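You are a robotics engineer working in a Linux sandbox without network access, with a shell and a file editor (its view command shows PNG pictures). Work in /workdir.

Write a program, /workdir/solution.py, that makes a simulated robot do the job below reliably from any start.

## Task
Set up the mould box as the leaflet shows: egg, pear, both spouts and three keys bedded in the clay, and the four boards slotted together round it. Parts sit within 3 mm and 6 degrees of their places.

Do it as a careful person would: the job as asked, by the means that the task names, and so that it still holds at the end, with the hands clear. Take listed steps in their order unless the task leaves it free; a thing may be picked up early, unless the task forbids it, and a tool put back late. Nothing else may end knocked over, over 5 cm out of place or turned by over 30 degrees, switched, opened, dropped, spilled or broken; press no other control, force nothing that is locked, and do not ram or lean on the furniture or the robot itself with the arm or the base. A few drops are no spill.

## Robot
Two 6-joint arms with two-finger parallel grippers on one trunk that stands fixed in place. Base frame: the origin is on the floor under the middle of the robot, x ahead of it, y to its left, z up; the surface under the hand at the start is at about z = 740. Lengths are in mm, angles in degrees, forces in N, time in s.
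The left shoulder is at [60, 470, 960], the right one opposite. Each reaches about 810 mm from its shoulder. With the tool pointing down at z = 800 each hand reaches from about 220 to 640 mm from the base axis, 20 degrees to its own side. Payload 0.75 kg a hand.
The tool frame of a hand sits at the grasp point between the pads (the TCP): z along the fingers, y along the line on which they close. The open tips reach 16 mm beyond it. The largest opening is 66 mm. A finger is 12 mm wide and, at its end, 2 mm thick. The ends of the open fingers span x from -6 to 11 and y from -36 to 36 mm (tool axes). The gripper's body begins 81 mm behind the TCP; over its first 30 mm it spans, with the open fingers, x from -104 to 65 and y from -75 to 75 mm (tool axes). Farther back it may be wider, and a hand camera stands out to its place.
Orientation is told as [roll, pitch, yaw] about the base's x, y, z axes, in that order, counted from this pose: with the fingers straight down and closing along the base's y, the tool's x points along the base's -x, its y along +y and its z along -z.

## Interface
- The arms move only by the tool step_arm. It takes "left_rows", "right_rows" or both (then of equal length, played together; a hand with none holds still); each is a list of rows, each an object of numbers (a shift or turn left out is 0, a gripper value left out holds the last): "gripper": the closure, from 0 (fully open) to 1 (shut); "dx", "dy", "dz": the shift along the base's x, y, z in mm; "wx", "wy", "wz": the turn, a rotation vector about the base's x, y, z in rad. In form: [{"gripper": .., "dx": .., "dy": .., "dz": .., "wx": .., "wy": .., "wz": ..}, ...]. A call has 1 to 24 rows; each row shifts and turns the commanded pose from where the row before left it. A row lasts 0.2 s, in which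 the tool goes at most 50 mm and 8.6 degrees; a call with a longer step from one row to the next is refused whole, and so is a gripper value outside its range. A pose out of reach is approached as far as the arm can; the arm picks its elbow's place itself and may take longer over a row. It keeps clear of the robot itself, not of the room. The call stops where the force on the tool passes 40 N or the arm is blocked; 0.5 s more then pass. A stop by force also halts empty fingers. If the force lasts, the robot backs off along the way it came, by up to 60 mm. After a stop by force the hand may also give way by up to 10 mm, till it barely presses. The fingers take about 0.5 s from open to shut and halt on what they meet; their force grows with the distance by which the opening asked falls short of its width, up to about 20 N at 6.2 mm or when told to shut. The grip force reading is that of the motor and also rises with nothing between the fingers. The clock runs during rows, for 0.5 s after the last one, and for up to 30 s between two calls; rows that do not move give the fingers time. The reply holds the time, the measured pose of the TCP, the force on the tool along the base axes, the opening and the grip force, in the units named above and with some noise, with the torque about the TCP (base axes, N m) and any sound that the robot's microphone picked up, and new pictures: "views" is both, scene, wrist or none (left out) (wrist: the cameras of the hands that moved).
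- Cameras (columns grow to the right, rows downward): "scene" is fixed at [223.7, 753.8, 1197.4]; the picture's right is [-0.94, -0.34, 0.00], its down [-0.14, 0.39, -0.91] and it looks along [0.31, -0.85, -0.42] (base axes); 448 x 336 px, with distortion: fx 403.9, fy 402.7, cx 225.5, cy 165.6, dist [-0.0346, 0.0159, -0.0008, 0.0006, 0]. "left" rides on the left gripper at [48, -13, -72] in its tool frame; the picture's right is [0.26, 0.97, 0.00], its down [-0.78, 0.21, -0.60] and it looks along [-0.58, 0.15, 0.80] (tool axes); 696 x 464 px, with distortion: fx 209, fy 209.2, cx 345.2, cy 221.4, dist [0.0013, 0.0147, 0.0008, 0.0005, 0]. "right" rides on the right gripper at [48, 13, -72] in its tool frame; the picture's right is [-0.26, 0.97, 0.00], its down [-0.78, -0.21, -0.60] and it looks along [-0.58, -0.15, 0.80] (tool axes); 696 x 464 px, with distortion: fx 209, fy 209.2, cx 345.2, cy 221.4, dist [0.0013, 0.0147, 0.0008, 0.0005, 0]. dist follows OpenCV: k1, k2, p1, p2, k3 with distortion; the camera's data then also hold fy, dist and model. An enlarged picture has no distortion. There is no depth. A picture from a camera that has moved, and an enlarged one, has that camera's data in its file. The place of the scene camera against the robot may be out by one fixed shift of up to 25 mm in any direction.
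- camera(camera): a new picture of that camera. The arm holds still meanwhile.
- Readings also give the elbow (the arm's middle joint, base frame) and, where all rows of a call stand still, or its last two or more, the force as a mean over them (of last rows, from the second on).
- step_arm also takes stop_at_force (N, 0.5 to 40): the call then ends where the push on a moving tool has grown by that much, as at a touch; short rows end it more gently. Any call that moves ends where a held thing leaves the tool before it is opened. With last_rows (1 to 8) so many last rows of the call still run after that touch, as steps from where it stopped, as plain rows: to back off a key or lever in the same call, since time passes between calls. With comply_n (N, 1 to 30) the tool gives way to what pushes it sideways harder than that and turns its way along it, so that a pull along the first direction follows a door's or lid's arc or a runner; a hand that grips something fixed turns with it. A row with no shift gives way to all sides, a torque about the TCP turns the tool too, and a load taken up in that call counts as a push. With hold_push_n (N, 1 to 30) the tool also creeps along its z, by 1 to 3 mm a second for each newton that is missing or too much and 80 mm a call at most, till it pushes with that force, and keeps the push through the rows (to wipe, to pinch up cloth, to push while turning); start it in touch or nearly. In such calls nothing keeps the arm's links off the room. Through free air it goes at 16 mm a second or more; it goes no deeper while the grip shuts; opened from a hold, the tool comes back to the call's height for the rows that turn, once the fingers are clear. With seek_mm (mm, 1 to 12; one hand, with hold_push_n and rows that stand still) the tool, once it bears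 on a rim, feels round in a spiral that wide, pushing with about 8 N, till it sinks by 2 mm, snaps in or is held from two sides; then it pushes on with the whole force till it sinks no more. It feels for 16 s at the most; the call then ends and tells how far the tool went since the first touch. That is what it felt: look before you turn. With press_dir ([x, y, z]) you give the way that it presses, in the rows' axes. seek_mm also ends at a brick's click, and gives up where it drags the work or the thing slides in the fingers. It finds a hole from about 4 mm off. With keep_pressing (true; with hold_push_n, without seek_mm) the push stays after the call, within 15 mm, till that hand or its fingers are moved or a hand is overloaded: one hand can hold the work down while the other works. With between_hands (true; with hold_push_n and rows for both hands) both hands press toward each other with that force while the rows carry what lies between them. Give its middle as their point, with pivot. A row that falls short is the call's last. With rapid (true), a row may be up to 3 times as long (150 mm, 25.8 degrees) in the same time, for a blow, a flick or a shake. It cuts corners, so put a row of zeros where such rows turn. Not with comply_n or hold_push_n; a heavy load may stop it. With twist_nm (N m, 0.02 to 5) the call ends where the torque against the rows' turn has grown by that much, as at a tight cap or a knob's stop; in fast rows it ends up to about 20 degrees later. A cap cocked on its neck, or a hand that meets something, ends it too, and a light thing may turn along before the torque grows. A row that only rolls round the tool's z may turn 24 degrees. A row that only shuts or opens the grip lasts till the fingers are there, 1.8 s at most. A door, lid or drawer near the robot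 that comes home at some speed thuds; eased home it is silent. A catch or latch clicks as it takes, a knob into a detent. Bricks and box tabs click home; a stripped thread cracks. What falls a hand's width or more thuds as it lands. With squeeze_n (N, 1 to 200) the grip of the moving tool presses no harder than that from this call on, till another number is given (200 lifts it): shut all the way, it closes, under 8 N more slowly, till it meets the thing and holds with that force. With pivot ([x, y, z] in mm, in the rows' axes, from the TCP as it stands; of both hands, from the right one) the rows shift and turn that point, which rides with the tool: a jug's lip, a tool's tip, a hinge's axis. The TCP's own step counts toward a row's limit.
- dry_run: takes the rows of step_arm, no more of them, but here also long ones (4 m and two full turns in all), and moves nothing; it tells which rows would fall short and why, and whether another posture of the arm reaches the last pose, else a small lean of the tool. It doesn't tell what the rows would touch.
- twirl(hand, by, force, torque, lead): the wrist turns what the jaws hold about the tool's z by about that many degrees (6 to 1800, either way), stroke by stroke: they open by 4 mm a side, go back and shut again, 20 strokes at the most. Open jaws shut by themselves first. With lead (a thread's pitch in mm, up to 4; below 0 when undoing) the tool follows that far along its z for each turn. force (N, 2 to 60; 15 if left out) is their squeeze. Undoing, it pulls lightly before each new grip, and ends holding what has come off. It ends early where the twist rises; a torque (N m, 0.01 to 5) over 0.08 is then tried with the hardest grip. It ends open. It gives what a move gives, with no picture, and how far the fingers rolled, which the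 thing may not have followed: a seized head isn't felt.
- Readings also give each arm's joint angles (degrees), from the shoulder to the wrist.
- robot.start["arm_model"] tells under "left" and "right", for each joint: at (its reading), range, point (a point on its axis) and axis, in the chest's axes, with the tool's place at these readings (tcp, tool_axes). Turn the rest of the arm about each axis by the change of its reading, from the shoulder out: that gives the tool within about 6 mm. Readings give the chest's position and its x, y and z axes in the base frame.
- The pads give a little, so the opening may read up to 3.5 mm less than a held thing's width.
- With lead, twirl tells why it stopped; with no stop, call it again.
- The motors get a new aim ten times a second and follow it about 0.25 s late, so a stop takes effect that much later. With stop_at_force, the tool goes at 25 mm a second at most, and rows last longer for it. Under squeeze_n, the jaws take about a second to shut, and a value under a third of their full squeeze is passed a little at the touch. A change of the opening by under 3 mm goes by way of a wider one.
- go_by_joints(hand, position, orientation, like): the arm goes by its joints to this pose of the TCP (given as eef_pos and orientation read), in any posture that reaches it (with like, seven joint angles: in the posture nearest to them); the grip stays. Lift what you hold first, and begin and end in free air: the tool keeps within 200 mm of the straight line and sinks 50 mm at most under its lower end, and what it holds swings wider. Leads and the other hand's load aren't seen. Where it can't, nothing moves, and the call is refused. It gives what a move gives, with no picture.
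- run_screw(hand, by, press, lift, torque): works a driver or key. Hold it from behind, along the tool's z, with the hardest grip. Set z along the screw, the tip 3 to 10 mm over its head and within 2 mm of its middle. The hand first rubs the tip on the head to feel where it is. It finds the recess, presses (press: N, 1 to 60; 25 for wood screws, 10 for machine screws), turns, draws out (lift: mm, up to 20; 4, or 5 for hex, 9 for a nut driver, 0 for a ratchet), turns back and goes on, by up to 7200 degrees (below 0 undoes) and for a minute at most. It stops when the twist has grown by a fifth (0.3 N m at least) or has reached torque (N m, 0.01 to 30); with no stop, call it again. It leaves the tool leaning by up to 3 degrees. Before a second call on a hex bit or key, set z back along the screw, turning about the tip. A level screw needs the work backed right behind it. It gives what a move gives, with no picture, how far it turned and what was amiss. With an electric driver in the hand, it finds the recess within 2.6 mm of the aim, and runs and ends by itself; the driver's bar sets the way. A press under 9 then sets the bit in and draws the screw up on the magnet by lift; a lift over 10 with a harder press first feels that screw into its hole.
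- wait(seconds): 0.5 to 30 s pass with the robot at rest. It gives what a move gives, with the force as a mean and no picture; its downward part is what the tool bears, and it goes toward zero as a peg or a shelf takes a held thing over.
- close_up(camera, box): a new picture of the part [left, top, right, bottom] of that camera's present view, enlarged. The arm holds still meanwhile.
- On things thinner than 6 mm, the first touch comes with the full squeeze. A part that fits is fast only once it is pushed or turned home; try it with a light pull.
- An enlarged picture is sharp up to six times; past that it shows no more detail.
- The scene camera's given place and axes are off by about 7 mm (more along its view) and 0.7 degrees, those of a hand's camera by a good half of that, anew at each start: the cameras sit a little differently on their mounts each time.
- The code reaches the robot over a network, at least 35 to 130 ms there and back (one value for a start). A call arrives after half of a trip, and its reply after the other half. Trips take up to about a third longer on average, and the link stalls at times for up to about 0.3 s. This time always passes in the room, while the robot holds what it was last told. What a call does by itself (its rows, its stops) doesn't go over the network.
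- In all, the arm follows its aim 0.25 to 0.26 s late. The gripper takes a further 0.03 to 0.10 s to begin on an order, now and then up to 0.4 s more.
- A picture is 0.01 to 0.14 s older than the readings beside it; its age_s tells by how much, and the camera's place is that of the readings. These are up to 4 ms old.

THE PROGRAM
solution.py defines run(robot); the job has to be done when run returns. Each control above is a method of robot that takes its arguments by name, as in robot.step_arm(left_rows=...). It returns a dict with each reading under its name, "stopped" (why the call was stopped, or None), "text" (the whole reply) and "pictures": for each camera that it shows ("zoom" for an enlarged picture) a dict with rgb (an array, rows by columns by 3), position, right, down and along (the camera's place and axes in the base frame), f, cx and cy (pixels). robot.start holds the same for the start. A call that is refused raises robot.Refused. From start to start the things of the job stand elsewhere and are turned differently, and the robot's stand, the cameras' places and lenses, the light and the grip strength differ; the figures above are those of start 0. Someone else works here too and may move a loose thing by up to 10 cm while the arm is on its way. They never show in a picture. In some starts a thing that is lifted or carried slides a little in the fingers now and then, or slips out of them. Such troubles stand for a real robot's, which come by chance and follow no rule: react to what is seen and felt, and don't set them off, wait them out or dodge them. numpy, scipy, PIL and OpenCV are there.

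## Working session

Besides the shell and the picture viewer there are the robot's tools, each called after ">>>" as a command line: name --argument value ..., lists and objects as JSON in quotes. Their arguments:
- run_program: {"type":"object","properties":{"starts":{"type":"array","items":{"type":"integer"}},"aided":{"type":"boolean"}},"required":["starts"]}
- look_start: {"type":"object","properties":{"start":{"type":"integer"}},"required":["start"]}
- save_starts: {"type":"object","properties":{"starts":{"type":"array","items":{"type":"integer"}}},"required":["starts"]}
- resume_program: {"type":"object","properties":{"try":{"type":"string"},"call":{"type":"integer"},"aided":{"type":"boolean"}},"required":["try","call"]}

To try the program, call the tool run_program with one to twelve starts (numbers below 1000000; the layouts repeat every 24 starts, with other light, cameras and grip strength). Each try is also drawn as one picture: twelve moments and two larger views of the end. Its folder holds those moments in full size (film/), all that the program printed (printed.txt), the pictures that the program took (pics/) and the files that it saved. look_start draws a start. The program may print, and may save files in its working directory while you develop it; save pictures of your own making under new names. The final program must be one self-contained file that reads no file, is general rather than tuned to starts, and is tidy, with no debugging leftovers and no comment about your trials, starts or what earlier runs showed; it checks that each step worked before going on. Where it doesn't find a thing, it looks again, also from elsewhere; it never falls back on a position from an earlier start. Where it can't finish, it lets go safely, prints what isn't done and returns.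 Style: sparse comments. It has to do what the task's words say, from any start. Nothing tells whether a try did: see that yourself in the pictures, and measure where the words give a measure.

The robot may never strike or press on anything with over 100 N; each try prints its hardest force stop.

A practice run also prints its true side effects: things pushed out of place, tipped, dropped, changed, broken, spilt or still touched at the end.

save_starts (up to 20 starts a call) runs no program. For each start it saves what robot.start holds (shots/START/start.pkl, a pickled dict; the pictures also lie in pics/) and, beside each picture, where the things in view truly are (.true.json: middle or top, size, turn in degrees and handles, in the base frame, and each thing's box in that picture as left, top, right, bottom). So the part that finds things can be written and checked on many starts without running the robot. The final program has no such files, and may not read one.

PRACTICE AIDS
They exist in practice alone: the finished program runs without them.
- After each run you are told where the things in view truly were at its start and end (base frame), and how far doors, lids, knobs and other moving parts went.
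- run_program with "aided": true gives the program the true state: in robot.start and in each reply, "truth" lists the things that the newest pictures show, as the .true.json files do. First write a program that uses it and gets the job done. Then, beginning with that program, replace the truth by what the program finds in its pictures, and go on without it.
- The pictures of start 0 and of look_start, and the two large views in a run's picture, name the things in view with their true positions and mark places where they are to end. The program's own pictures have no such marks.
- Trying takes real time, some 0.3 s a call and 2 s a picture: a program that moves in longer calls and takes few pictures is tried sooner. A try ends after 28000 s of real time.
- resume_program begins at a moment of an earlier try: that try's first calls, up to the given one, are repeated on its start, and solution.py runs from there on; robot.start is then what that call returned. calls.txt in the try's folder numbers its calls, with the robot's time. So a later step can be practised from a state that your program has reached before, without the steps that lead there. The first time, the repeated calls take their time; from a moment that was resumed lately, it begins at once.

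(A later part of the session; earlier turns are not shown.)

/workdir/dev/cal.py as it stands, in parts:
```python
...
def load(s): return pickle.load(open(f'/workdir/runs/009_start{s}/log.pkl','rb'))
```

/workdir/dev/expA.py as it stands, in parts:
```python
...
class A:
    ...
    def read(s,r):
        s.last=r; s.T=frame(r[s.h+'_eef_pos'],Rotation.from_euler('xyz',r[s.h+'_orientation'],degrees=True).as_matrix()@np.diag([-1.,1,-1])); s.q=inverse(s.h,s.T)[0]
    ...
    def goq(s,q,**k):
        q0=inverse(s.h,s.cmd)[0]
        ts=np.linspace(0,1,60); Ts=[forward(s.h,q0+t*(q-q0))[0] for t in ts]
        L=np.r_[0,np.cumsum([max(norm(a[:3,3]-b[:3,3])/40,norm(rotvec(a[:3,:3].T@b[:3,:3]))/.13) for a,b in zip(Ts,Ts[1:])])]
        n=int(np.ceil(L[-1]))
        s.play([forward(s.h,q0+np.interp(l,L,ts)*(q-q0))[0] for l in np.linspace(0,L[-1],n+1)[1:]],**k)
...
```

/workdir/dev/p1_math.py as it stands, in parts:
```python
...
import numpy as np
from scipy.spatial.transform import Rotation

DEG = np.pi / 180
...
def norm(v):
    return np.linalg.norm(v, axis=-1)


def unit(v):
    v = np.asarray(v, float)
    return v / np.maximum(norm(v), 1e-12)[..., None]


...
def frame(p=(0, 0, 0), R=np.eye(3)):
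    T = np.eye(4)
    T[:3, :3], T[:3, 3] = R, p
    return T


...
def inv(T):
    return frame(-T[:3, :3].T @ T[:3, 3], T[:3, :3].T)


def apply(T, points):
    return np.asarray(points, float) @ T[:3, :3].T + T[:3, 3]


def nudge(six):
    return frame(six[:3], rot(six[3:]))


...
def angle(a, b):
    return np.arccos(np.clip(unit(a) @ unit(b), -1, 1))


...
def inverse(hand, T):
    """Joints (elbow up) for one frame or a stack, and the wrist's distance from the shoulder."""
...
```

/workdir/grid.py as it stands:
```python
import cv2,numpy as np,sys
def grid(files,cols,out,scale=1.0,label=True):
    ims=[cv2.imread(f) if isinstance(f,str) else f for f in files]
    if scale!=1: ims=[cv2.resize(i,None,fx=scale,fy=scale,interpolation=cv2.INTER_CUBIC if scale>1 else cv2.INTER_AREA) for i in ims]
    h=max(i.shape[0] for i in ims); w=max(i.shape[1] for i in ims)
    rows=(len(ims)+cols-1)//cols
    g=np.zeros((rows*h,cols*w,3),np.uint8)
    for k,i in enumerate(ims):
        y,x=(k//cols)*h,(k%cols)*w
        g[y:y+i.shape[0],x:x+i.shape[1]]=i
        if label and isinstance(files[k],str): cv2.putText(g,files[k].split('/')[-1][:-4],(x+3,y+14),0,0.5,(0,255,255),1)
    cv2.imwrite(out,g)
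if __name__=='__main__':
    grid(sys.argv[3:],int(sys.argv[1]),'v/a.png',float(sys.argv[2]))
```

View /workdir/v/a.png

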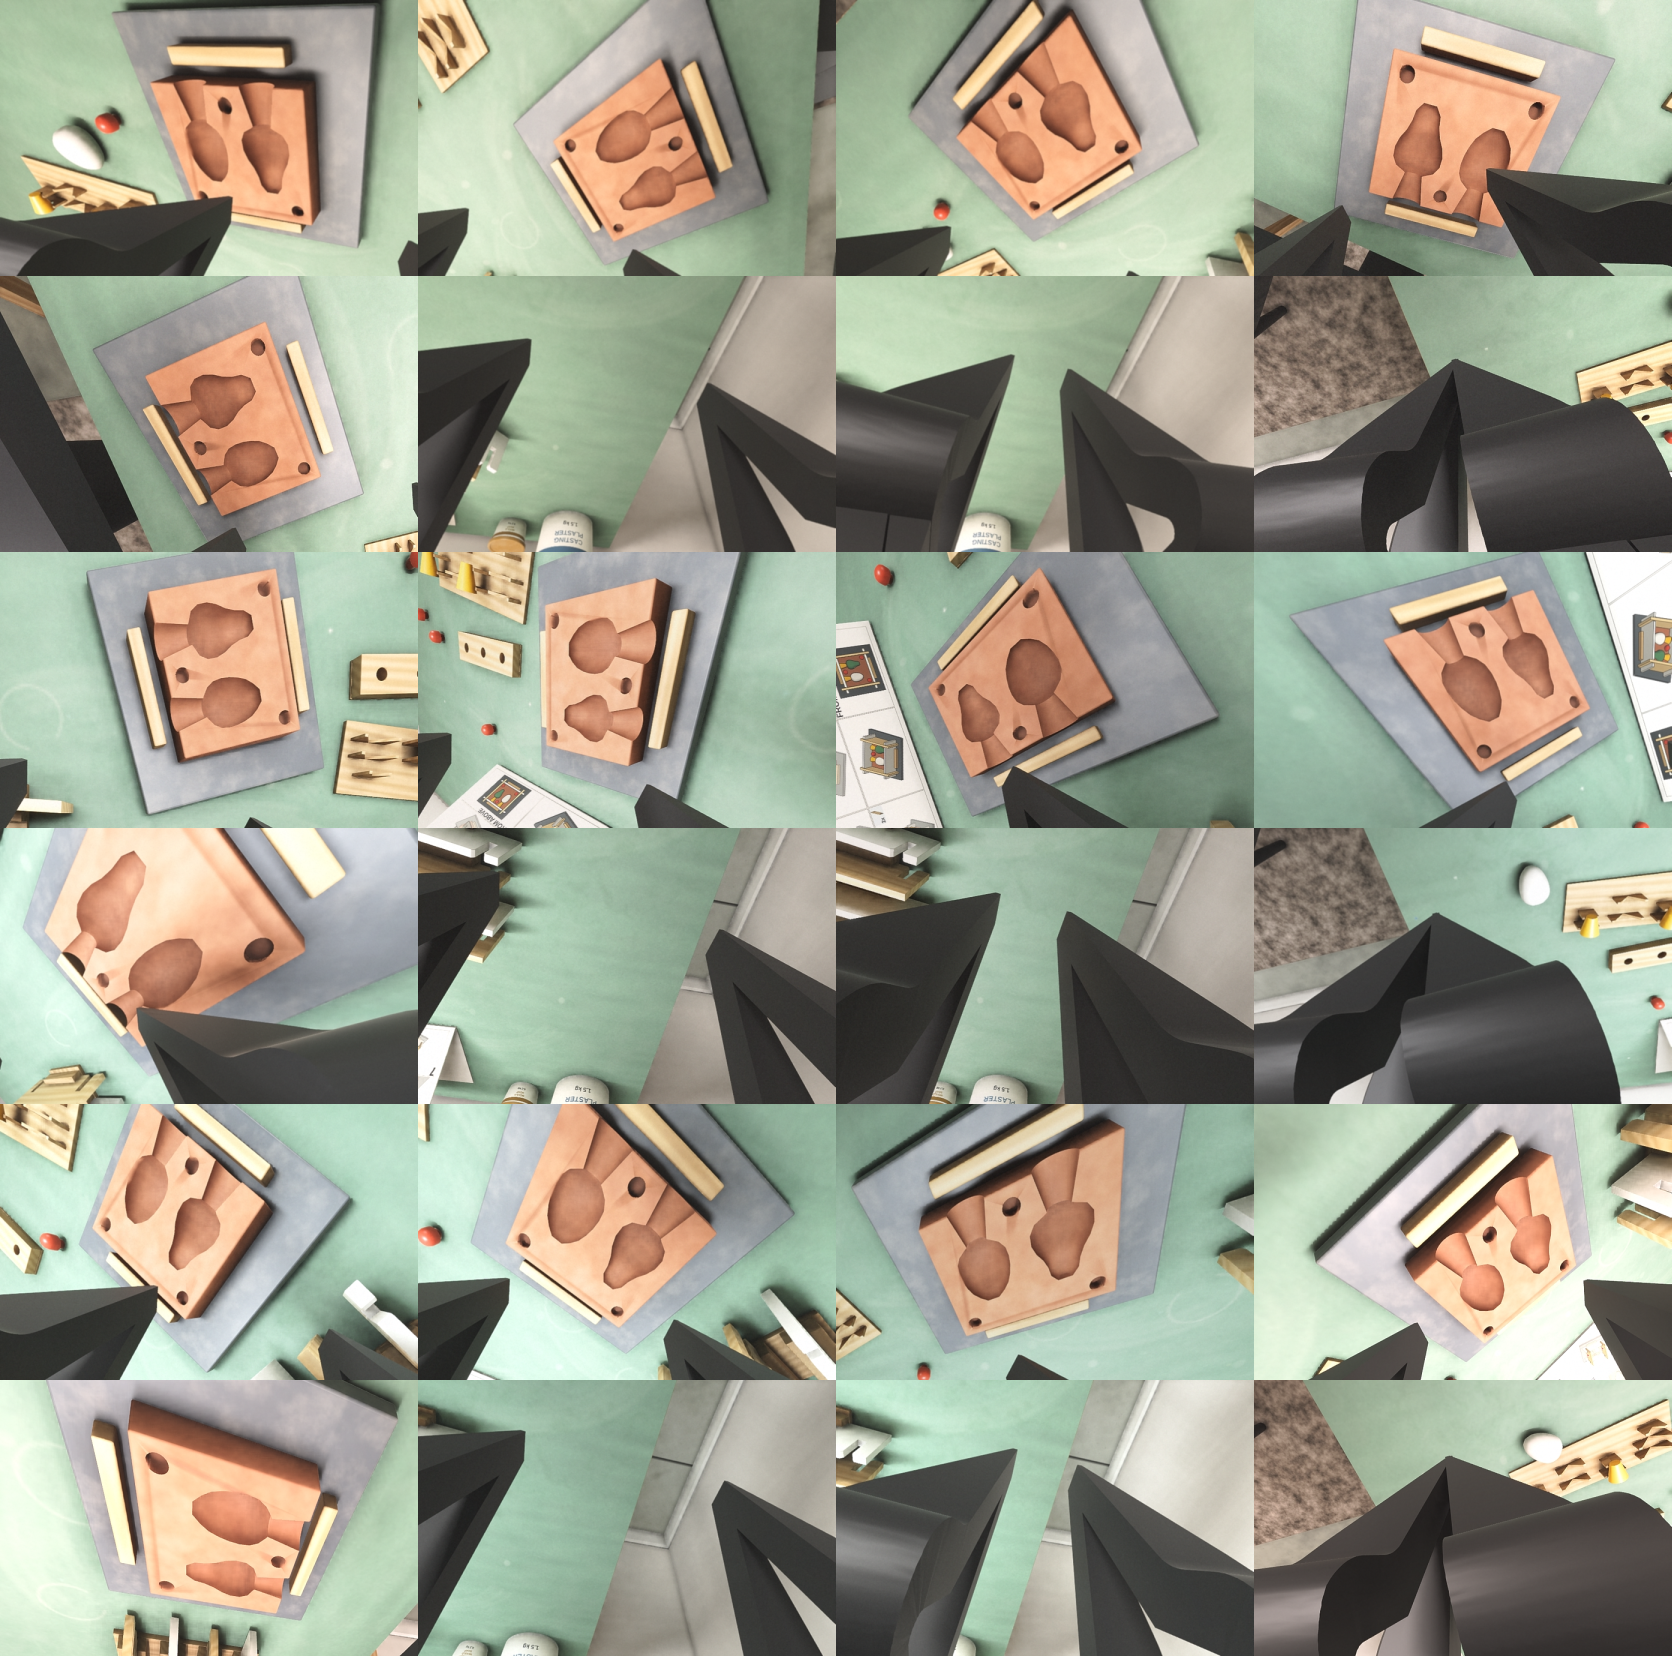

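```bash
cd /workdir && cat > dev/exp_grip.py <<'E'
def run(robot):
    log=[]; a=A(robot,'left',log); out=[]
    p=robot.start['pictures']['scene']
    C=frame(p['position'],np.c_[p['right'],p['down'],p['along']])
    tcp=apply(C,(0,75,400))
    R0=np.c_[C[:3,0],-C[:3,2],C[:3,1]]
    try:
        for g in (0.0,0.8):
            robot.step_arm(left_rows=[{'gripper':g}])
            for k in (range(-5,6) if g==0 else range(5,-6,-1)):
                q,span=inverse('left',frame(tcp,R0)); q[5]=k*30*DEG
                a.goq(q,pad=2)
                if g and k%3: continue
                r=robot.close_up(camera='scene',box=[70,50,380,280])
                out.append((g,a.last['left_finger_gap'],a.T,a.q,r['pictures']['zoom']))
                r=robot.close_up(camera='scene',box=[150,160,300,272])
                out.append((g,a.last['left_finger_gap'],a.T,a.q,r['pictures']['zoom']))
    finally:
        pickle.dump(out,open('log.pkl','wb'))
E
cat dev/p1_math.py dev/expA.py dev/exp_grip.py > solution.py
```

```text
(no output)
```

>>> run_program --starts '[1]'

```text
start 1: the program ran to its end; ended at 48 s after 52 calls; force stops 0; side effects: none; picture: runs/012_start1/film.png
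truly, at the start (base frame, mm): mould board middle [552.0, -1.0, 763.0], turned 10.0 degrees; clay egg middle [383.0, -418.0, 759.0], turned -84.0 degrees; pouring spout middle [473.0, -239.0, 774.0], turned -98.0 degrees; clay pear middle [332.0, -150.0, 757.0], turned -146.0 degrees; pouring spout middle [457.0, -348.0, 774.0], turned -98.0 degrees; mould key middle [523.0, -458.0, 753.0], turned 113.0 degrees; mould key middle [552.0, -399.0, 753.0], turned 125.0 degrees; mould key middle [670.0, -228.0, 753.0], turned 128.0 degrees; long board middle [313.0, 254.0, 788.0], turned -98.0 degrees; short board middle [359.0, 248.0, 788.0], turned -98.0 degrees; long board middle [404.0, 242.0, 788.0], turned -98.0 degrees; short board middle [450.0, 235.0, 788.0], turned -98.0 degrees; board rack middle [381.0, 245.0, 754.0], turned -98.0 degrees; model rest middle [456.0, -262.0, 755.0], turned -98.0 degrees; key block middle [555.0, -235.0, 748.0], turned -90.0 degrees
truly, at the end (base frame, mm): mould board middle [552.0, -1.0, 763.0], turned 10.0 degrees; clay egg middle [383.0, -418.0, 759.0], turned -84.0 degrees; pouring spout middle [473.0, -239.0, 774.0], turned -98.0 degrees; clay pear middle [332.0, -150.0, 757.0], turned -146.0 degrees; pouring spout middle [457.0, -348.0, 774.0], turned -98.0 degrees; mould key middle [523.0, -458.0, 753.0], turned 113.0 degrees; mould key middle [552.0, -399.0, 753.0], turned 125.0 degrees; mould key middle [670.0, -228.0, 753.0], turned 128.0 degrees; long board middle [313.0, 254.0, 788.0], turned -98.0 degrees; short board middle [359.0, 248.0, 788.0], turned -98.0 degrees; long board middle [404.0, 242.0, 788.0], turned -98.0 degrees; short board middle [450.0, 235.0, 788.0], turned -98.0 degrees; model rest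 middle [456.0, -262.0, 755.0], turned -98.0 degrees; key block middle [555.0, -235.0, 748.0], turned -90.0 degrees
```

```bash
cd /workdir && python3 - <<'E'
import sys,pickle; sys.path+=['.','dev']
from grid import grid
L=pickle.load(open('runs/012_start1/log.pkl','rb'))
print([ (e[0],e[1]) for e in L[::2]], L[0][4]['rgb'].shape, L[0][4]['f'])
grid([e[4]['rgb'][...,::-1] for e in L[::2]],4,'v/a.png',0.9)
E
```

```text
[(0.0, 65.9), (0.0, 65.9), (0.0, 65.9), (0.0, 65.9), (0.0, 65.9), (0.0, 65.9), (0.0, 65.9), (0.0, 65.9), (0.0, 65.9), (0.0, 65.9), (0.0, 65.9), (0.8, 13.0), (0.8, 13.0), (0.8, 13.0)] (333, 448, 3) 577.9
```

View /workdir/v/a.png

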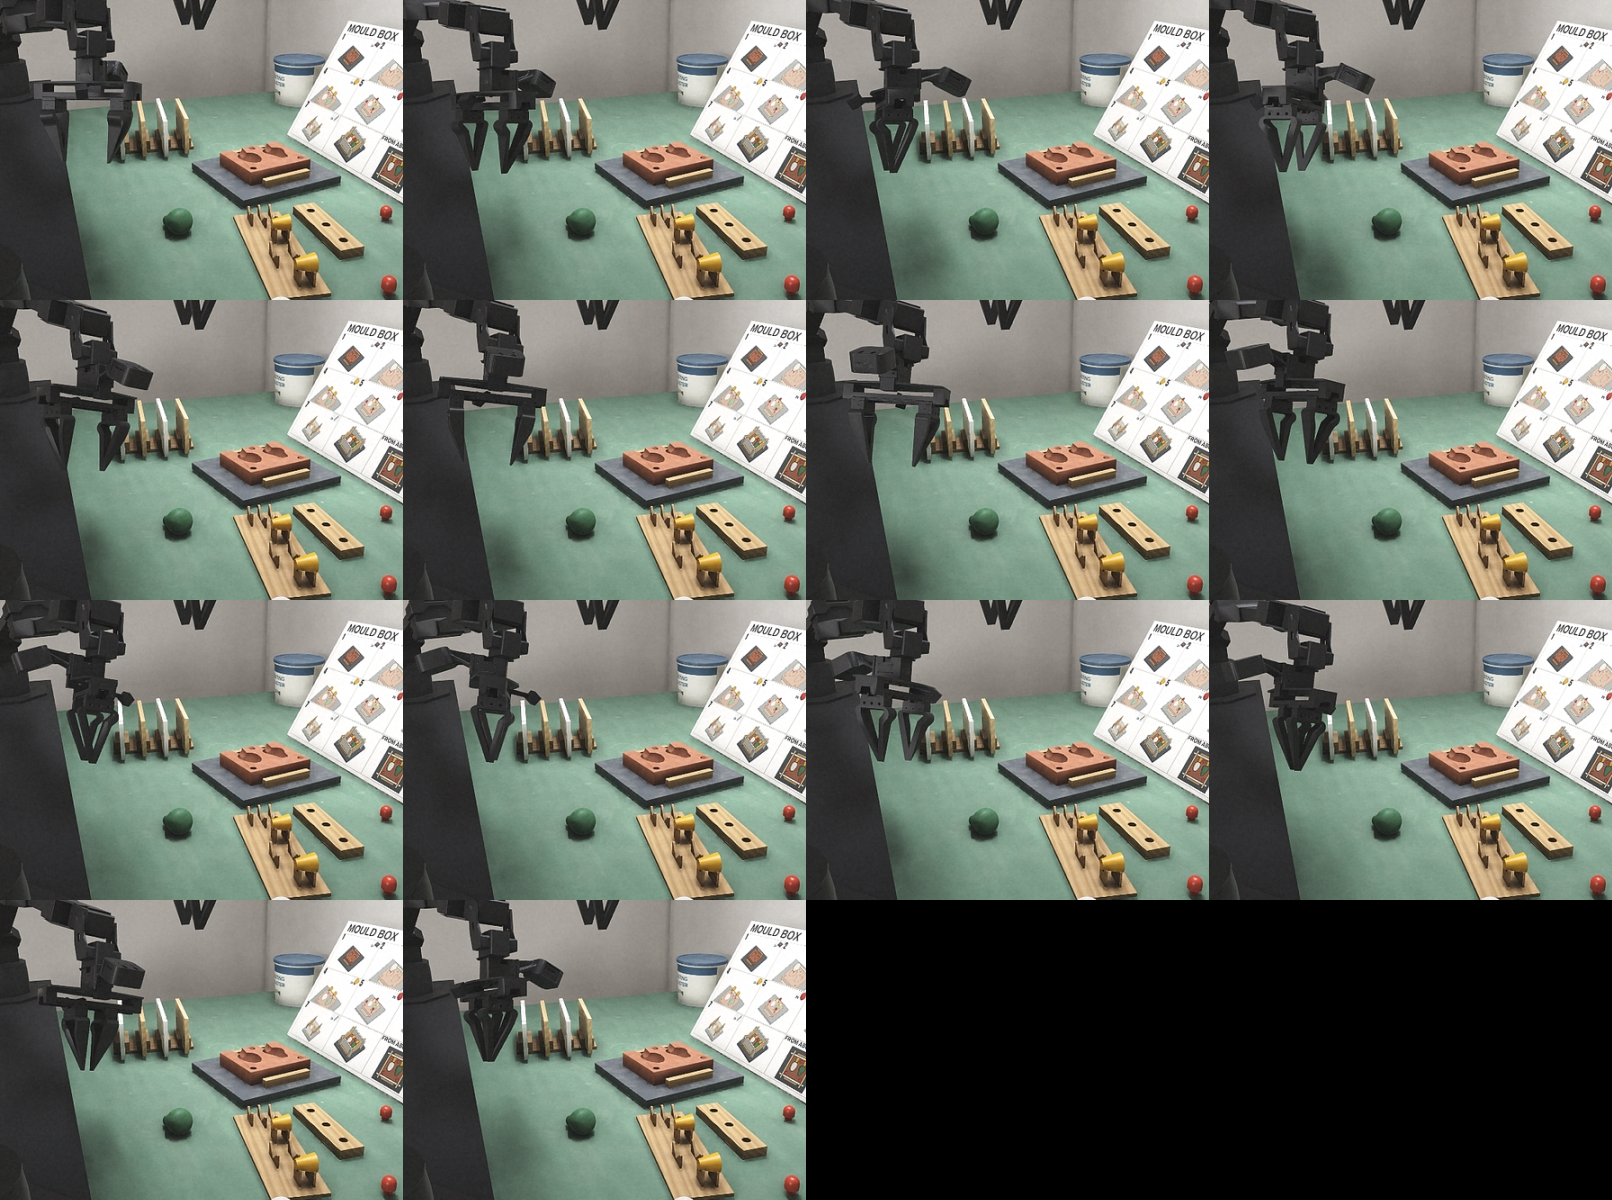

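```bash
cd /workdir && python3 - <<'E'
import pickle,numpy as np
for i in range(24):
    s=pickle.load(open(f'shots/{i}/start.pkl','rb')); p=s['pictures']['scene']; print(i,p['position'],p['along'],round(p['f']),end=' | ' if i%2==0 else '\n')
E
sed -i "s/'left'/H/g; s/left_rows=\[{'gripper':g}\]/**{H+'_rows':[{'gripper':g}]}/; s/'left_finger_gap'/H+'_finger_gap'/g" dev/exp_grip.py && sed -i "s/    log=\[\]; a=A/    H='left' if robot.start['pictures']['scene']['position'][1]>0 else 'right'\n    log=[]; a=A/; s/(0,75,400)/(0,60,330)/; s/\[70,50,380,280\]/[70,20,380,270]/" dev/exp_grip.py && cat dev/p1_math.py dev/expA.py dev/exp_grip.py > solution.py
```

```text
0 [ 223.7  753.8 1197.4] [ 0.3106 -0.8543 -0.4167] 404 | 1 [ 163.2 -869.9 1153.4] [ 0.277   0.8926 -0.3557] 404
2 [ 153.6 -744.  1139.5] [ 0.3616  0.8396 -0.4053] 394 | 3 [  -72.6 -1112.   1314.2] [ 0.3959  0.8399 -0.3714] 438
4 [ 394.  -942.8 1110.5] [-0.0333  0.9469 -0.3198] 354 | 5 [  26.6 -790.3 1193.1] [ 0.5005  0.7661 -0.4033] 395
6 [ 404.2 -938.2 1110.8] [-0.0078  0.9528 -0.3037] 390 | 7 [ 346.2 -905.8 1077.1] [ 0.1003  0.9586 -0.2666] 384
8 [ 156.6  759.1 1127.6] [ 0.349  -0.8934 -0.2829] 367 | 9 [ 147.   784.6 1078.6] [ 0.3201 -0.9174 -0.2366] 417
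10 [ 118.9  804.6 1134.5] [ 0.3827 -0.8816 -0.2763] 387 | 11 [  39.5  703.4 1252.1] [ 0.4459 -0.7841 -0.4318] 381
12 [ 242.  -905.8 1074. ] [ 0.2294  0.9365 -0.2653] 430 | 13 [ 181.6 -846.4 1176.3] [ 0.2972  0.8753 -0.3815] 408
14 [ 328.1  790.4 1053.2] [ 0.042  -0.9771 -0.2086] 365 | 15 [ 396.2 -916.2 1079.6] [ 0.1326  0.9538 -0.2694] 420
16 [  51.9 -807.4 1090.9] [ 0.4996  0.8243 -0.2664] 438 | 17 [ 326.9  720.4 1170. ] [ 0.173  -0.9233 -0.3429] 429
18 [ 165.6 -791.8 1066.9] [ 0.3633  0.8955 -0.2571] 405 | 19 [ 317.5 -883.1 1194.8] [ 0.1087  0.905  -0.4112] 359
20 [ 229.   826.7 1180.9] [ 0.2332 -0.8969 -0.3757] 419 | 21 [ 185.5 -873.9 1282.9] [ 0.2146  0.8215 -0.5282] 332
22 [ 277.4 -934.3 1160.3] [ 0.2087  0.9081 -0.3631] 403 | 23 [  126.7 -1140.6  1161.3] [ 0.2727  0.9305 -0.2444] 438
```

>>> run_program --starts '[0]'

```text
start 0: the program ran to its end; ended at 50 s after 52 calls; force stops 0; side effects: none; picture: runs/013_start0/film.png
truly, at the start (base frame, mm): mould board middle [495.0, 1.0, 763.0], turned -93.0 degrees; clay egg middle [489.0, -422.0, 759.0], turned -75.0 degrees; pouring spout middle [395.0, -245.0, 774.0], turned -82.0 degrees; clay pear middle [681.0, -148.0, 757.0], turned 129.0 degrees; pouring spout middle [411.0, -354.0, 774.0], turned -82.0 degrees; mould key middle [648.0, 100.0, 753.0], turned -155.0 degrees; mould key middle [509.0, -314.0, 753.0], turned -94.0 degrees; mould key middle [346.0, -116.0, 753.0], turned -90.0 degrees; long board middle [381.0, 290.0, 788.0], turned -119.0 degrees; short board middle [421.0, 267.0, 788.0], turned -119.0 degrees; long board middle [461.0, 245.0, 788.0], turned -119.0 degrees; short board middle [501.0, 222.0, 788.0], turned -119.0 degrees; model rest middle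 [385.0, -271.0, 755.0], turned -82.0 degrees; board rack middle [441.0, 256.0, 754.0], turned -119.0 degrees; key block middle [555.0, -235.0, 748.0], turned -90.0 degrees
truly, at the end (base frame, mm): mould board middle [495.0, 1.0, 763.0], turned -93.0 degrees; clay egg middle [489.0, -422.0, 759.0], turned -75.0 degrees; pouring spout middle [395.0, -245.0, 774.0], turned -82.0 degrees; clay pear middle [681.0, -148.0, 757.0], turned 129.0 degrees; pouring spout middle [411.0, -354.0, 774.0], turned -82.0 degrees; mould key middle [648.0, 100.0, 753.0], turned -155.0 degrees; mould key middle [509.0, -314.0, 753.0], turned -94.0 degrees; mould key middle [346.0, -116.0, 753.0], turned -90.0 degrees; long board middle [381.0, 290.0, 788.0], turned -119.0 degrees; short board middle [421.0, 267.0, 788.0], turned -119.0 degrees; long board middle [461.0, 245.0, 788.0], turned -119.0 degrees; short board middle [501.0, 222.0, 788.0], turned -119.0 degrees; model rest middle [385.0, -271.0, 755.0], turned -82.0 degrees; board rack middle [441.0, 256.0, 754.0], turned -119.0 degrees; key block middle [555.0, -235.0, 748.0], turned -90.0 degrees
```

```bash
cd /workdir && cat > dev/gripview.py <<'E'
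import sys,pickle; sys.path+=['.','dev']
from grid import grid
from p1_math import *
L=pickle.load(open('runs/013_start0/log.pkl','rb'))
ims=[]
def rect(e,o,u,v,ru,rv,s):
    T,p=e[2],e[4]
    a,b=np.meshgrid(np.arange(*ru,1/s),np.arange(*rv,1/s))
    P=apply(T,o+a[...,None]*u+b[...,None]*v)-p['position']; z=P@p['along']
    mx=(p['cx']+p['f']*(P@p['right'])/z).astype('f4'); my=(p['cy']+p['f']*(P@p['down'])/z).astype('f4')
    im=cv2.remap(p['rgb'][...,::-1],mx,my,cv2.INTER_CUBIC); im=(255*(im/255.)**.55).astype('u1').copy()
    for x in range(int(np.ceil(ru[0]/20)*20),ru[1],20):
        cv2.line(im,(int((x-ru[0])*s),0),(int((x-ru[0])*s),9999),(0,200,255) if x else (0,0,255),1); cv2.putText(im,str(x),(int((x-ru[0])*s)+1,10),0,.35,(255,0,0))
    for x in range(int(np.ceil(rv[0]/20)*20),rv[1],20):
        cv2.line(im,(0,int((x-rv[0])*s)),(9999,int((x-rv[0])*s)),(0,200,255) if x else (0,0,255),1); cv2.putText(im,str(x),(0,int((x-rv[0])*s)-1),0,.35,(255,0,0))
    return im
for e in L[::2]:
    k=round(e[3][5]/DEG/30)
    if k%3==0:
        if k: ims.append(rect(e,0*Z,X,Z,(-130,130),(-215,45),2.1) if abs((e[2][:3,1]@e[4]['along']))>.7 else rect(e,0*Z,Y,Z,(-130,130),(-215,45),2.1))
        else: ims.append(rect(e,0*Z,X,Z,(-130,130),(-215,45),2.1))
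grid(ims,3,'v/a.png')
E
python3 dev/gripview.py
```

```text
(no output)
```

View /workdir/v/a.png

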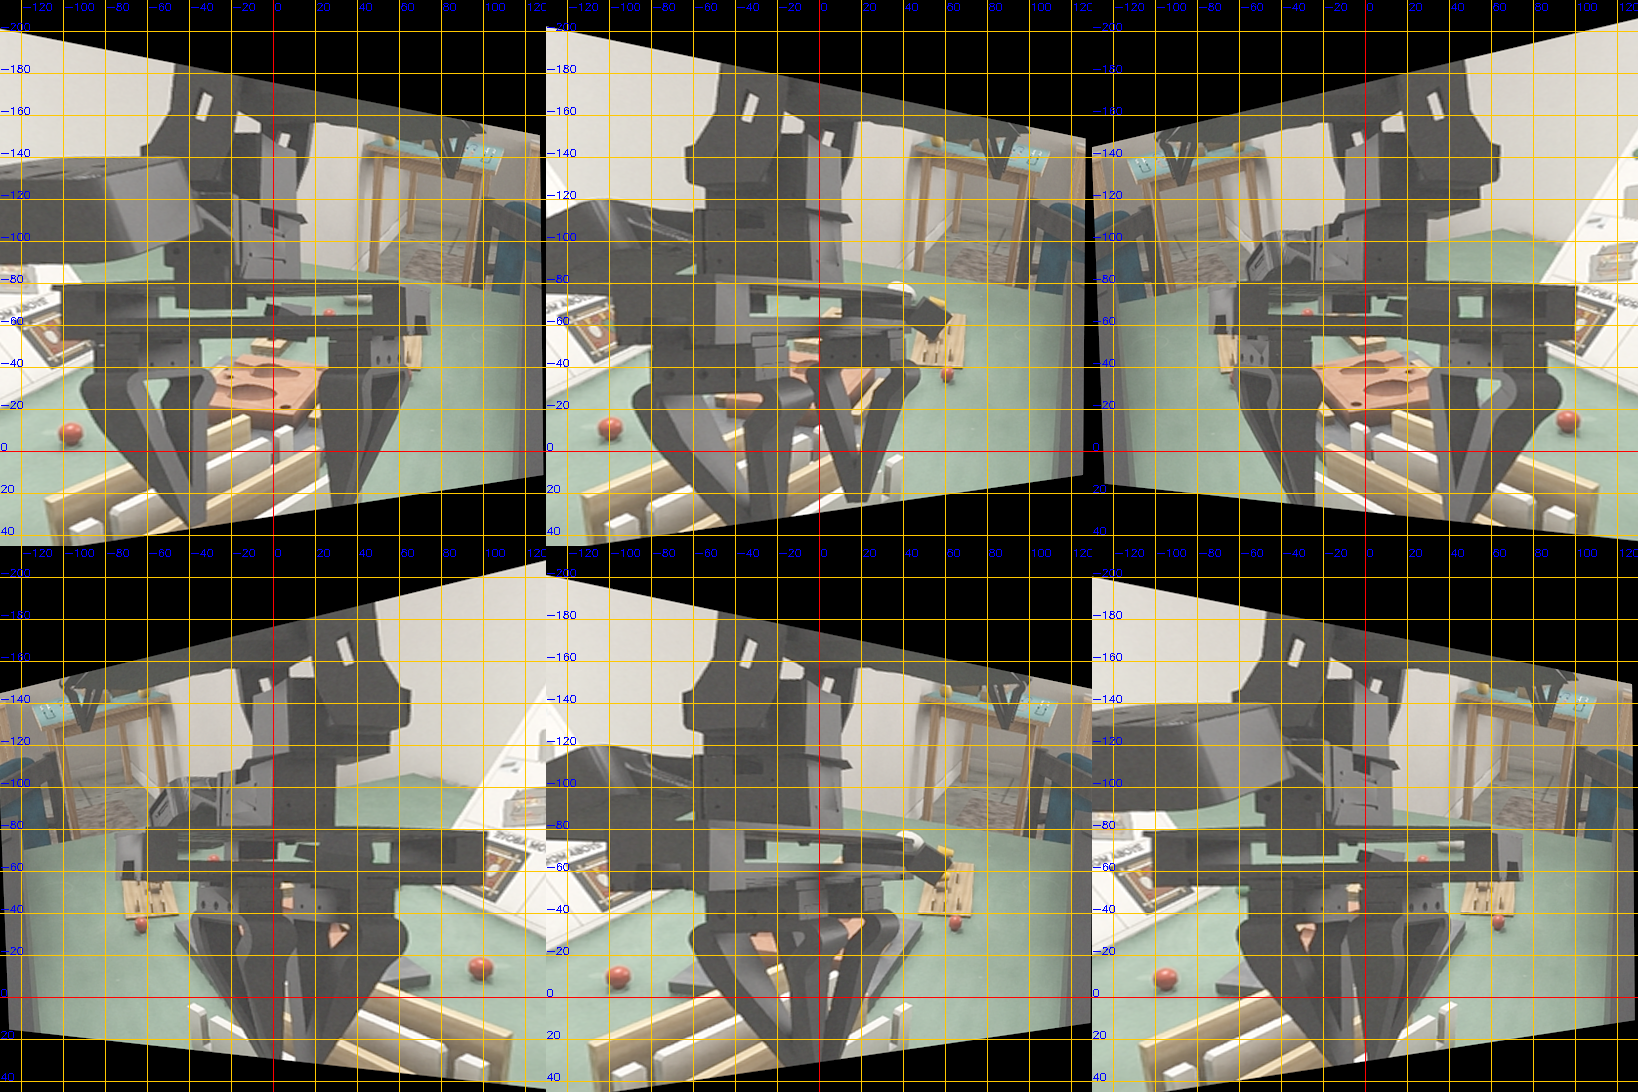

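```bash
cd /workdir && python3 - <<'E'
src=open('dev/gripview.py').read().split('for e in L[::2]')[0]
exec(src)
for i,e in enumerate(L[::2]):
    d=unit(e[2][:3,3]-e[4]['position']); print(i,np.round(e[2][:3,:3].T@d,2))
    c=e[2][:3,:3].T@d
    if abs(c[1])>.96: ims.append(rect(e,0*Z,X,Z,(-140,140),(-190,45),2.6))
    if abs(c[0])>.96: ims.append(rect(e,0*Z,Y,Z,(-140,140),(-190,45),2.6))
grid(ims[:4],2,'v/a.png')
E
```

```text
0 [0.89 0.43 0.14]
1 [ 0.99 -0.06  0.15]
2 [ 0.82 -0.55  0.16]
3 [ 0.44 -0.88  0.17]
4 [-0.06 -0.98  0.18]
5 [-0.54 -0.82  0.18]
6 [-0.88 -0.44  0.18]
7 [-0.98  0.06  0.18]
8 [-0.83  0.54  0.17]
9 [-0.45  0.88  0.16]
10 [0.06 0.99 0.14]
11 [-0.82  0.55  0.16]
12 [-0.56 -0.81  0.18]
13 [ 0.82 -0.55  0.16]
```

View /workdir/v/a.png

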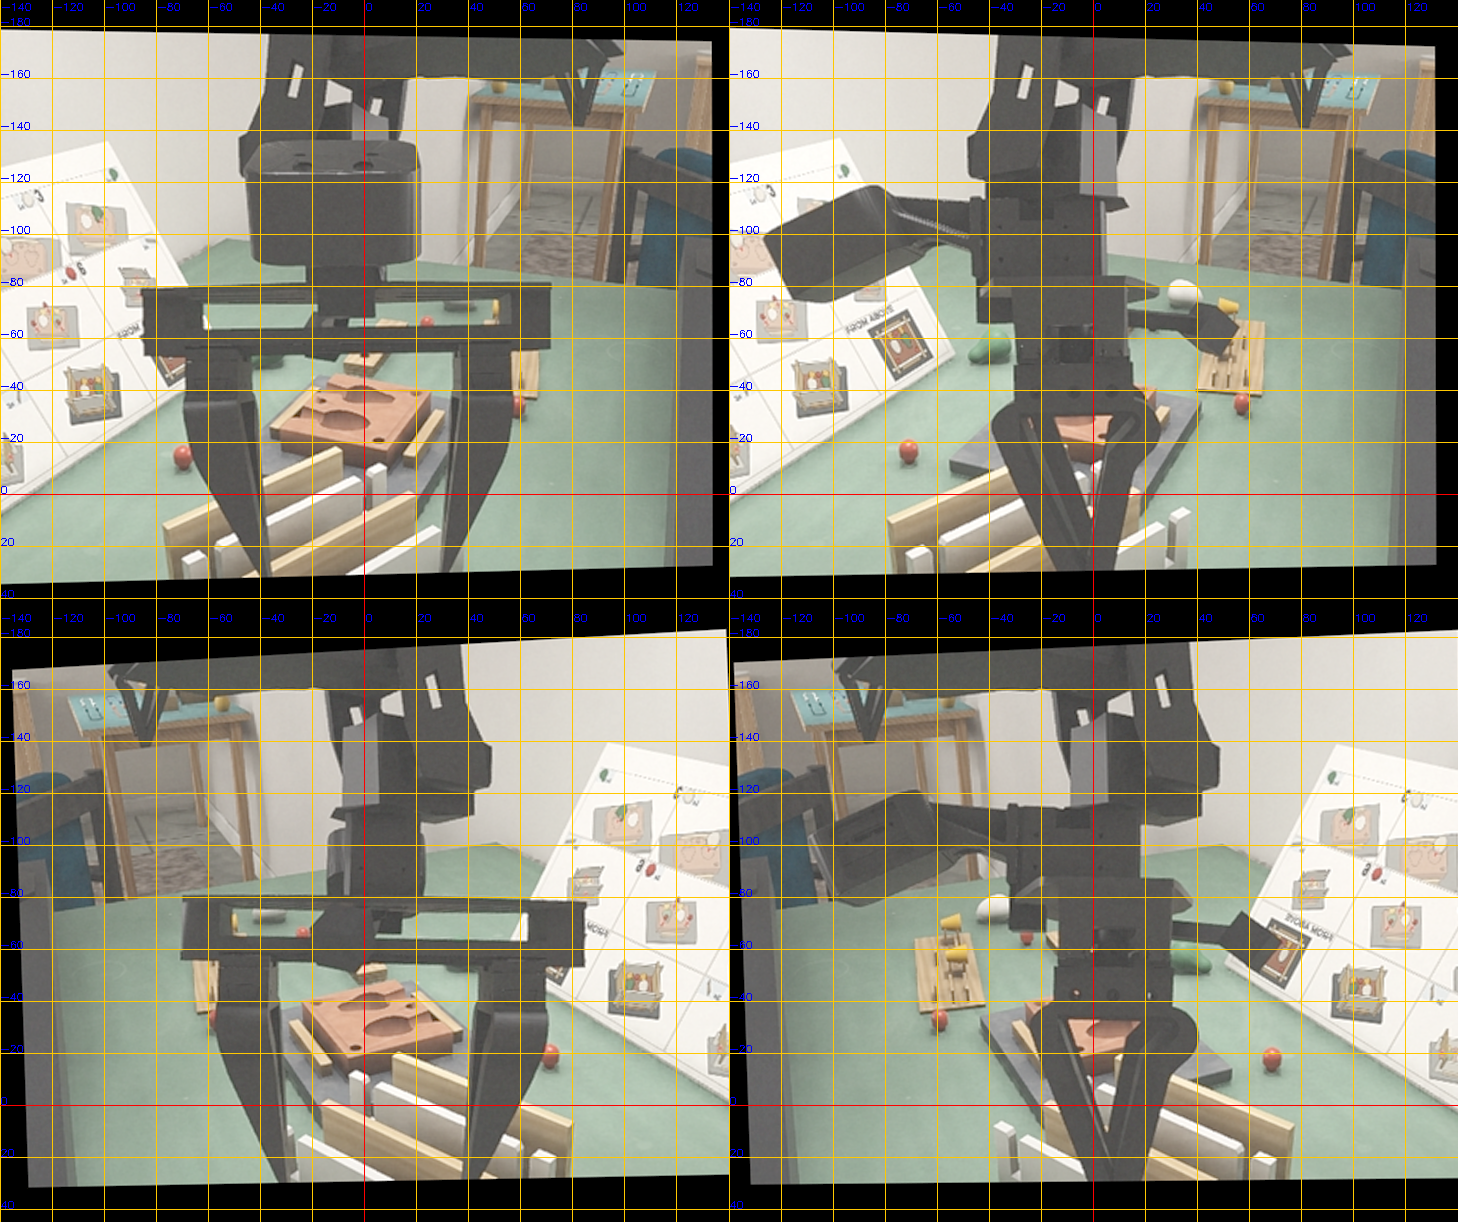

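```bash
cd /workdir && cat > dev/p2_shapes.py <<'E'


# ------------------------------------------------------------------ shapes

BORDER, CREASE, RIM = range(3)


def corners(x, y, z):
    return np.array(list(itertools.product(x, y, z)), float)


def hull(points):
    """Outward planes of a convex piece."""
    return np.unique(np.round(ConvexHull(points).equations, 4), axis=0)


def depth_outside(planes, points):
    return (points @ planes[:, :3].T + planes[:, 3]).max(-1)


def along_line(a, b, spacing):
    count = max(1, int(round(norm(b - a) / spacing)))
    return a + np.outer((np.arange(count) + 0.5) / count, b - a)


class Faceted:
    """A body known by its straight edges and the convex pieces that it is made of."""

    def __init__(self):
        self.rows, self.pieces, self.tips = [], [], []

    def edge(self, a, b, face, other, material, spacing=4.0, rim=False):
        a, b = np.array(a, float), np.array(b, float)
        for p in along_line(a, b, spacing):
            self.rows.append(np.r_[p, unit(b - a), face, other, MATERIALS.index(material), rim, spacing])
        self.edges = np.array(self.rows)

    def piece(self, points):
        self.pieces.append(hull(points))
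        self.tips += list(points)

    def prism(self, polygon, axes, low, high, material, spacing=4.0, skip=lambda p: False):
        """Edges of an anticlockwise polygon, drawn out along the third of the axes."""
        u, v, w = axes
        ring = [a * u + b * v for a, b in polygon]
        sides = [unit(np.cross(b - a, np.cross(u, v))) for a, b in zip(ring, ring[1:] + ring[:1])]
        for i, (a, b) in enumerate(zip(ring, ring[1:] + ring[:1])):
            for level, cap in ((low, -w), (high, w)):
                if not skip((a + b) / 2 + level * w):
                    self.edge(a + level * w, b + level * w, cap, sides[i], material, spacing)
            if angle(sides[i - 1], sides[i]) > 20 * DEG:
                self.edge(a + low * w, a + high * w, sides[i - 1], sides[i], material, spacing)

    def hollow(self, path, level, material, spacing=3.0):
        """The rim of a hollow in a top face, running anticlockwise."""
        path = [np.r_[p, level] for p in path]
        for a, b in zip(path, path[1:]):
            self.edge(a, b, Z, unit(np.cross(Z, b - a)), material, spacing, rim=True)

    def outline(self, eye):
        e = self.edges
        points, view = e[:, :3], unit(e[:, :3] - eye)
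        first, second = -(view * e[:, 6:9]).sum(1), -(view * e[:, 9:12]).sum(1)
        rim, across = e[:, 13] > 0, np.cross(e[:, 3:6], view)
        outward = np.where(rim[:, None], -e[:, 9:12], np.where((first > second)[:, None], e[:, 9:12], e[:, 6:9]))
        outward = np.where(rim[:, None], outward, e[:, 6:9] + e[:, 9:12])
        flip = np.where(rim, (np.cross(e[:, 3:6], outward) * view).sum(1) * 0 + 1, 1)
        side = np.where(rim, (np.cross(e[:, 3:6], view) * outward).sum(1), (across * outward).sum(1)) * flip
        kind = np.where(rim, RIM, np.where(np.minimum(first, second) > 0.04, CREASE, BORDER))
        keep = (np.where(rim, first, np.maximum(first, second)) > 0.1) & (norm(across) > 0.25)
        normals = unit(across) * np.sign(side)[:, None]
        return points[keep], normals[keep], e[keep, 12].astype(int), kind[keep], (e[:, 14] * norm(across))[keep]


class Turned:
    """A body of revolution about z, from its profile of (z, radius) corners."""

    def __init__(self, profile, material, cuts=()):
        self.profile, self.material = np.array(profile, float), MATERIALS.index(material)
        steps = np.diff(self.profile, axis=0)
        slopes = np.arctan2(-steps[:, 1], steps[:, 0])
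        path = []
        for i, slope in enumerate(slopes):
            path += [(*p, slope) for p in along_line(self.profile[i], self.profile[i + 1], 2.0)]
            if i + 1 < len(slopes) and slopes[i + 1] > slope + 0.3:
                path += [(*self.profile[i + 1], s) for s in np.linspace(slope, slopes[i + 1], 6)]
        z, r, slope = np.array(path).T[:, :, None]
        turn = np.linspace(0, 2 * np.pi, 41)
        self.points = np.stack([r * np.cos(turn), r * np.sin(turn), z + 0 * turn], -1)
        self.normals = np.stack([np.cos(slope) * np.cos(turn), np.cos(slope) * np.sin(turn), np.sin(slope) + 0 * turn], -1)
        ring = np.arange(12) * np.pi / 6
        rings = np.array([(r * np.cos(t), r * np.sin(t), z) for z, r in self.profile for t in ring])
        bounds = [-99, *cuts, 99]
        self.pieces = [hull(rings[(rings[:, 2] >= a) & (rings[:, 2] <= b)]) for a, b in zip(bounds, bounds[1:])]
        self.tips = rings

    def radius(self, z):
        return np.interp(z, *self.profile.T)

    def outline(self, eye):
        facing = (unit(self.points - eye) * self.normals).sum(-1)
        both = np.concatenate([self.points, self.normals], -1)
        found = []
        for a, b in ((np.s_[:-1, :-1], np.s_[1:, :-1]), (np.s_[:, :-1], np.s_[:, 1:])):
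            crossing = facing[a] * facing[b] < 0
            t = (facing[a][crossing] / (facing[a] - facing[b])[crossing])[:, None]
            found.append(both[a][crossing] * (1 - t) + both[b][crossing] * t)
        found = np.concatenate(found)
        points, normals = found[:, :3], unit(found[:, 3:])
        crowd = (norm(points[:, None] - points) < 3).sum(1)
        return points, normals, np.full(len(points), self.material), np.full(len(points), BORDER), 6.0 / crowd
E
cat > dev/p3_fit.py <<'E'


# ---------------------------------------------------------- picture fitting

class Picture:
    """An undistorted picture, with its camera's frame in the room."""

    def __init__(self, data, pose):
        rgb = np.ascontiguousarray(data["rgb"], np.uint8)
        self.focal = np.array([data["f"], data.get("fy", data["f"])], float)
        self.centre = np.array([data["cx"], data["cy"]], float)
        if data.get("dist") is not None:
            K = np.array([[self.focal[0], 0, self.centre[0]], [0, self.focal[1], self.centre[1]], [0, 0, 1]])
            maps = cv2.initUndistortRectifyMap(K, np.array(data["dist"], float), None, K, rgb.shape[1::-1], cv2.CV_32FC1)
            rgb = cv2.remap(rgb, *maps, cv2.INTER_CUBIC, borderMode=cv2.BORDER_REPLICATE)
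        self.rgb, self.pose, self.size = rgb.astype(np.float32), pose, np.array(rgb.shape[1::-1])
        self.balance = np.ones(3, np.float32)
        self.blurred = {}

    @property
    def eye(self):
        return self.pose[:3, 3]

    def project(self, points):
        p = apply(inv(self.pose), points)
        return p[..., :2] / np.maximum(p[..., 2:], 1e-3) * self.focal + self.centre

    def rays(self, pixels):
        xy = (np.asarray(pixels, float) - self.centre) / self.focal
        return unit(np.concatenate([xy, np.ones_like(xy[..., :1])], -1)) @ self.pose[:3, :3].T

    def on_level(self, pixels, z):
        rays = self.rays(pixels)
        return self.eye + rays * ((z - self.eye[2]) / np.minimum(rays[..., 2], -1e-3))[..., None]

    def inside(self, pixels, margin=2):
        return ((pixels >= margin) & (pixels < self.size - margin)).all(-1)

    def colours(self, pixels, blur=0.7):
        blur = round(blur * 2) / 2 if blur > 1 else 0.7
        if blur not in self.blurred:
            self.blurred[blur] = cv2.GaussianBlur(self.rgb * self.balance, (0, 0), blur)
        pixels = np.clip(pixels, -1e4, 1e4).astype(np.float32)
        grid = pixels if pixels.ndim == 3 else pixels[:, None]
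        found = cv2.remap(self.blurred[blur], grid, None, cv2.INTER_LINEAR, borderMode=cv2.BORDER_REPLICATE)
        return found.reshape(pixels.shape[:-1] + (3,))


def hidden(eye, points, bodies, grow=0.0):
    """Which points lie behind one of these (shape, pose) bodies."""
    covered = np.zeros(len(points), bool)
    for shape, pose in bodies:
        back = inv(pose)
        start, rays = apply(back, eye), (points - eye) @ back[:3, :3].T
        for planes in shape.pieces:
            gap = -(planes[:, :3] @ start + planes[:, 3] - grow)
            rate = rays @ planes[:, :3].T
            t = gap / np.where(abs(rate) < 1e-9, 1e-9, rate)
            enter, leave = np.where(rate < 0, t, 0).max(1), np.where(rate >= 0, t, 1).min(1)
            covered |= enter < leave
    return covered


class Edges:
    """A body's visible outline points, each with the picture's best edges across it."""

    SPAN, KEEP = 16, 4

    def __init__(self, picture, shape, pose, reach, blockers):
        points, normals, material, kind, length = shape.outline(apply(inv(pose), picture.eye))
        points, normals = apply(pose, points), normals @ pose[:3, :3].T
        pixels = picture.project(points)
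        keep = picture.inside(pixels, 4) & (apply(inv(picture.pose), points)[:, 2] > 15)
        keep &= ~hidden(picture.eye, points, [(shape, pose)], -0.35)
        keep &= ~hidden(picture.eye, points - 1.2 * unit(points - picture.eye), blockers, 0.4)
        self.points, self.normals, self.length = points[keep], normals[keep], length[keep]
        self.material, self.kind, self.count = material[keep], kind[keep], int(keep.sum())
        if self.count >= 6:
            self.search(picture, reach)

    def search(self, picture, reach):
        self.pixel = 0.5 / norm(picture.project(self.points + 0.5 * self.normals) - picture.project(self.points))
        self.step = np.maximum(self.pixel * 0.8, reach / (self.SPAN - 4))
        offsets = np.arange(-self.SPAN, self.SPAN + 1) * self.step[:, None]
        line = self.points[:, None] + offsets[..., None] * self.normals[:, None]
        side = np.cross(self.normals, unit(self.points - picture.eye))[:, None] * self.step[:, None, None]
        blur = 0.45 * float(np.median(self.step / self.pixel))
        colours = sum(picture.colours(picture.project(line + k * side), blur) for k in (-1, 0, 1)) / 3
        rise = norm(colours[:, 2:] - colours[:, :-2]) / (colours[:, 1:-1].mean(-1) + 50)
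        match = np.zeros(colours.shape[:2])
        for index in np.unique(self.material):
            match[self.material == index] = likeness(colours[self.material == index], MATERIALS[index])
        before, here, after = rise[:, 1:-3], rise[:, 2:-2], rise[:, 3:-1]
        inner, outer = match[:, :-6], match[:, 6:]
        darker = colours[:, :-6].sum(-1) < colours[:, 6:].sum(-1)
        kind = self.kind[:, None]
        fitting = np.where(kind == BORDER, inner * (1 - 0.8 * outer),
                           np.where(kind == CREASE, 0.6 * inner * outer, outer * np.where(darker, 1, 0.3)))
        score = here**2 / (here**2 + 0.08**2) * fitting * ((here > before) & (here >= after))
        score *= picture.inside(picture.project(line[:, 3:-3]))
        where = offsets[:, 3:-3] + self.step[:, None] * np.clip(
            0.5 * (before - after) / np.minimum(before - 2 * here + after, -1e-6), -0.5, 0.5)
        best = np.argsort(-score, 1)[:, :self.KEEP]
        self.score, self.offset = np.take_along_axis(score, best, 1), np.take_along_axis(where, best, 1)


class Fit:
    """A body's pose fitted to the edges in pictures.

    The guess is taken as right within sigma (three shifts, three turns) in the frame `about`."""

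    def __init__(self, pictures, shape, guess, sigma, reach, blockers=(), about=None):
        about = guess if about is None else about
        sigma = np.array(sigma, float)
        self.pose, self.support, self.seen, self.shift = guess, 0.0, 0.0, np.zeros(6)
        self.covariance = np.diag(sigma**2)
        first = True
        for reach in [reach * 0.4**k for k in range(5) if reach * 0.4**k > 2] + [1.5]:
            found = [e for e in (Edges(p, shape, self.pose, reach, blockers) for p in pictures) if e.count >= 6]
            if not found:
                self.support = self.seen = 0.0
                return
            self.solve(found, about @ nudge(self.shift), sigma, reach, first)
            self.pose, first = about @ nudge(self.shift) @ inv(about) @ guess, False

    def solve(self, found, about, sigma, reach, first):
        points, normals, length, pixel, score, offset = (np.concatenate([getattr(e, name) for e in found])
                                                         for name in ("points", "normals", "length", "pixel", "score", "offset"))
        normals = normals @ about[:3, :3]
        J = np.c_[normals, np.cross(apply(inv(about), points), normals)]
        floor = np.hypot(0.7 * pixel, 0.2)
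        weight = np.minimum(length / np.maximum(6 * pixel, 3), 1)
        steps = np.zeros((1, 6))
        if first and reach > 4:
            steps = np.r_[steps, np.random.default_rng(0).normal(size=(23, 6)) * sigma]
            steps /= np.maximum(1, abs(steps @ J.T).mean(1) / (0.4 * reach))[:, None]
        for width in np.r_[np.geomspace(0.35, 0.07, 8), 0.07, 0.07] * reach:
            width = np.maximum(width, floor)
            miss = offset - (steps @ J.T)[..., None]
            near = score * np.exp(-0.5 * (miss / width[:, None])**2)
            total = near.sum(-1)
            trust = weight / width**2 / (total + 0.05)
            H = np.einsum("sn,ni,nj->sij", trust * total, J, J, optimize=True) + np.diag(sigma**-2)
            pull = (trust * (near * miss).sum(-1)) @ J - (steps + self.shift) / sigma**2
            steps = steps + np.linalg.solve(H, pull[..., None])[..., 0]
        merit = np.log(total + 0.1) @ weight - 0.5 * (((steps + self.shift) / sigma)**2).sum(1)
        best = merit.argmax()
        self.shift, self.covariance = self.shift + steps[best], np.linalg.inv(H[best])
        good = ((abs(miss[best]) < 2 * floor[:, None]) * score).max(1)
        self.seen = length.sum()
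        self.support = np.minimum(good / 0.3, 1) @ length / self.seen
        self.detail = (points, good, np.take_along_axis(miss[best], near[best].argmax(1)[:, None], 1)[:, 0], found)
E
sed -i 's/^from scipy.spatial.transform import Rotation/from scipy.optimize import least_squares\nfrom scipy.spatial import ConvexHull\nfrom scipy.spatial.transform import Rotation/' dev/p1_math.py
python3 - <<'E'
import sys; sys.path+=['.','dev']
import pickle,numpy as np,cv2,json
from p1_math import *
# crude colour survey from the start pictures
from grid import grid
ims=[cv2.imread(f'shots/{i}/pics/000_scene.png') for i in range(24)]
grid(ims,6,'v/a.png',0.66)
E
```

```text
(no output)
```

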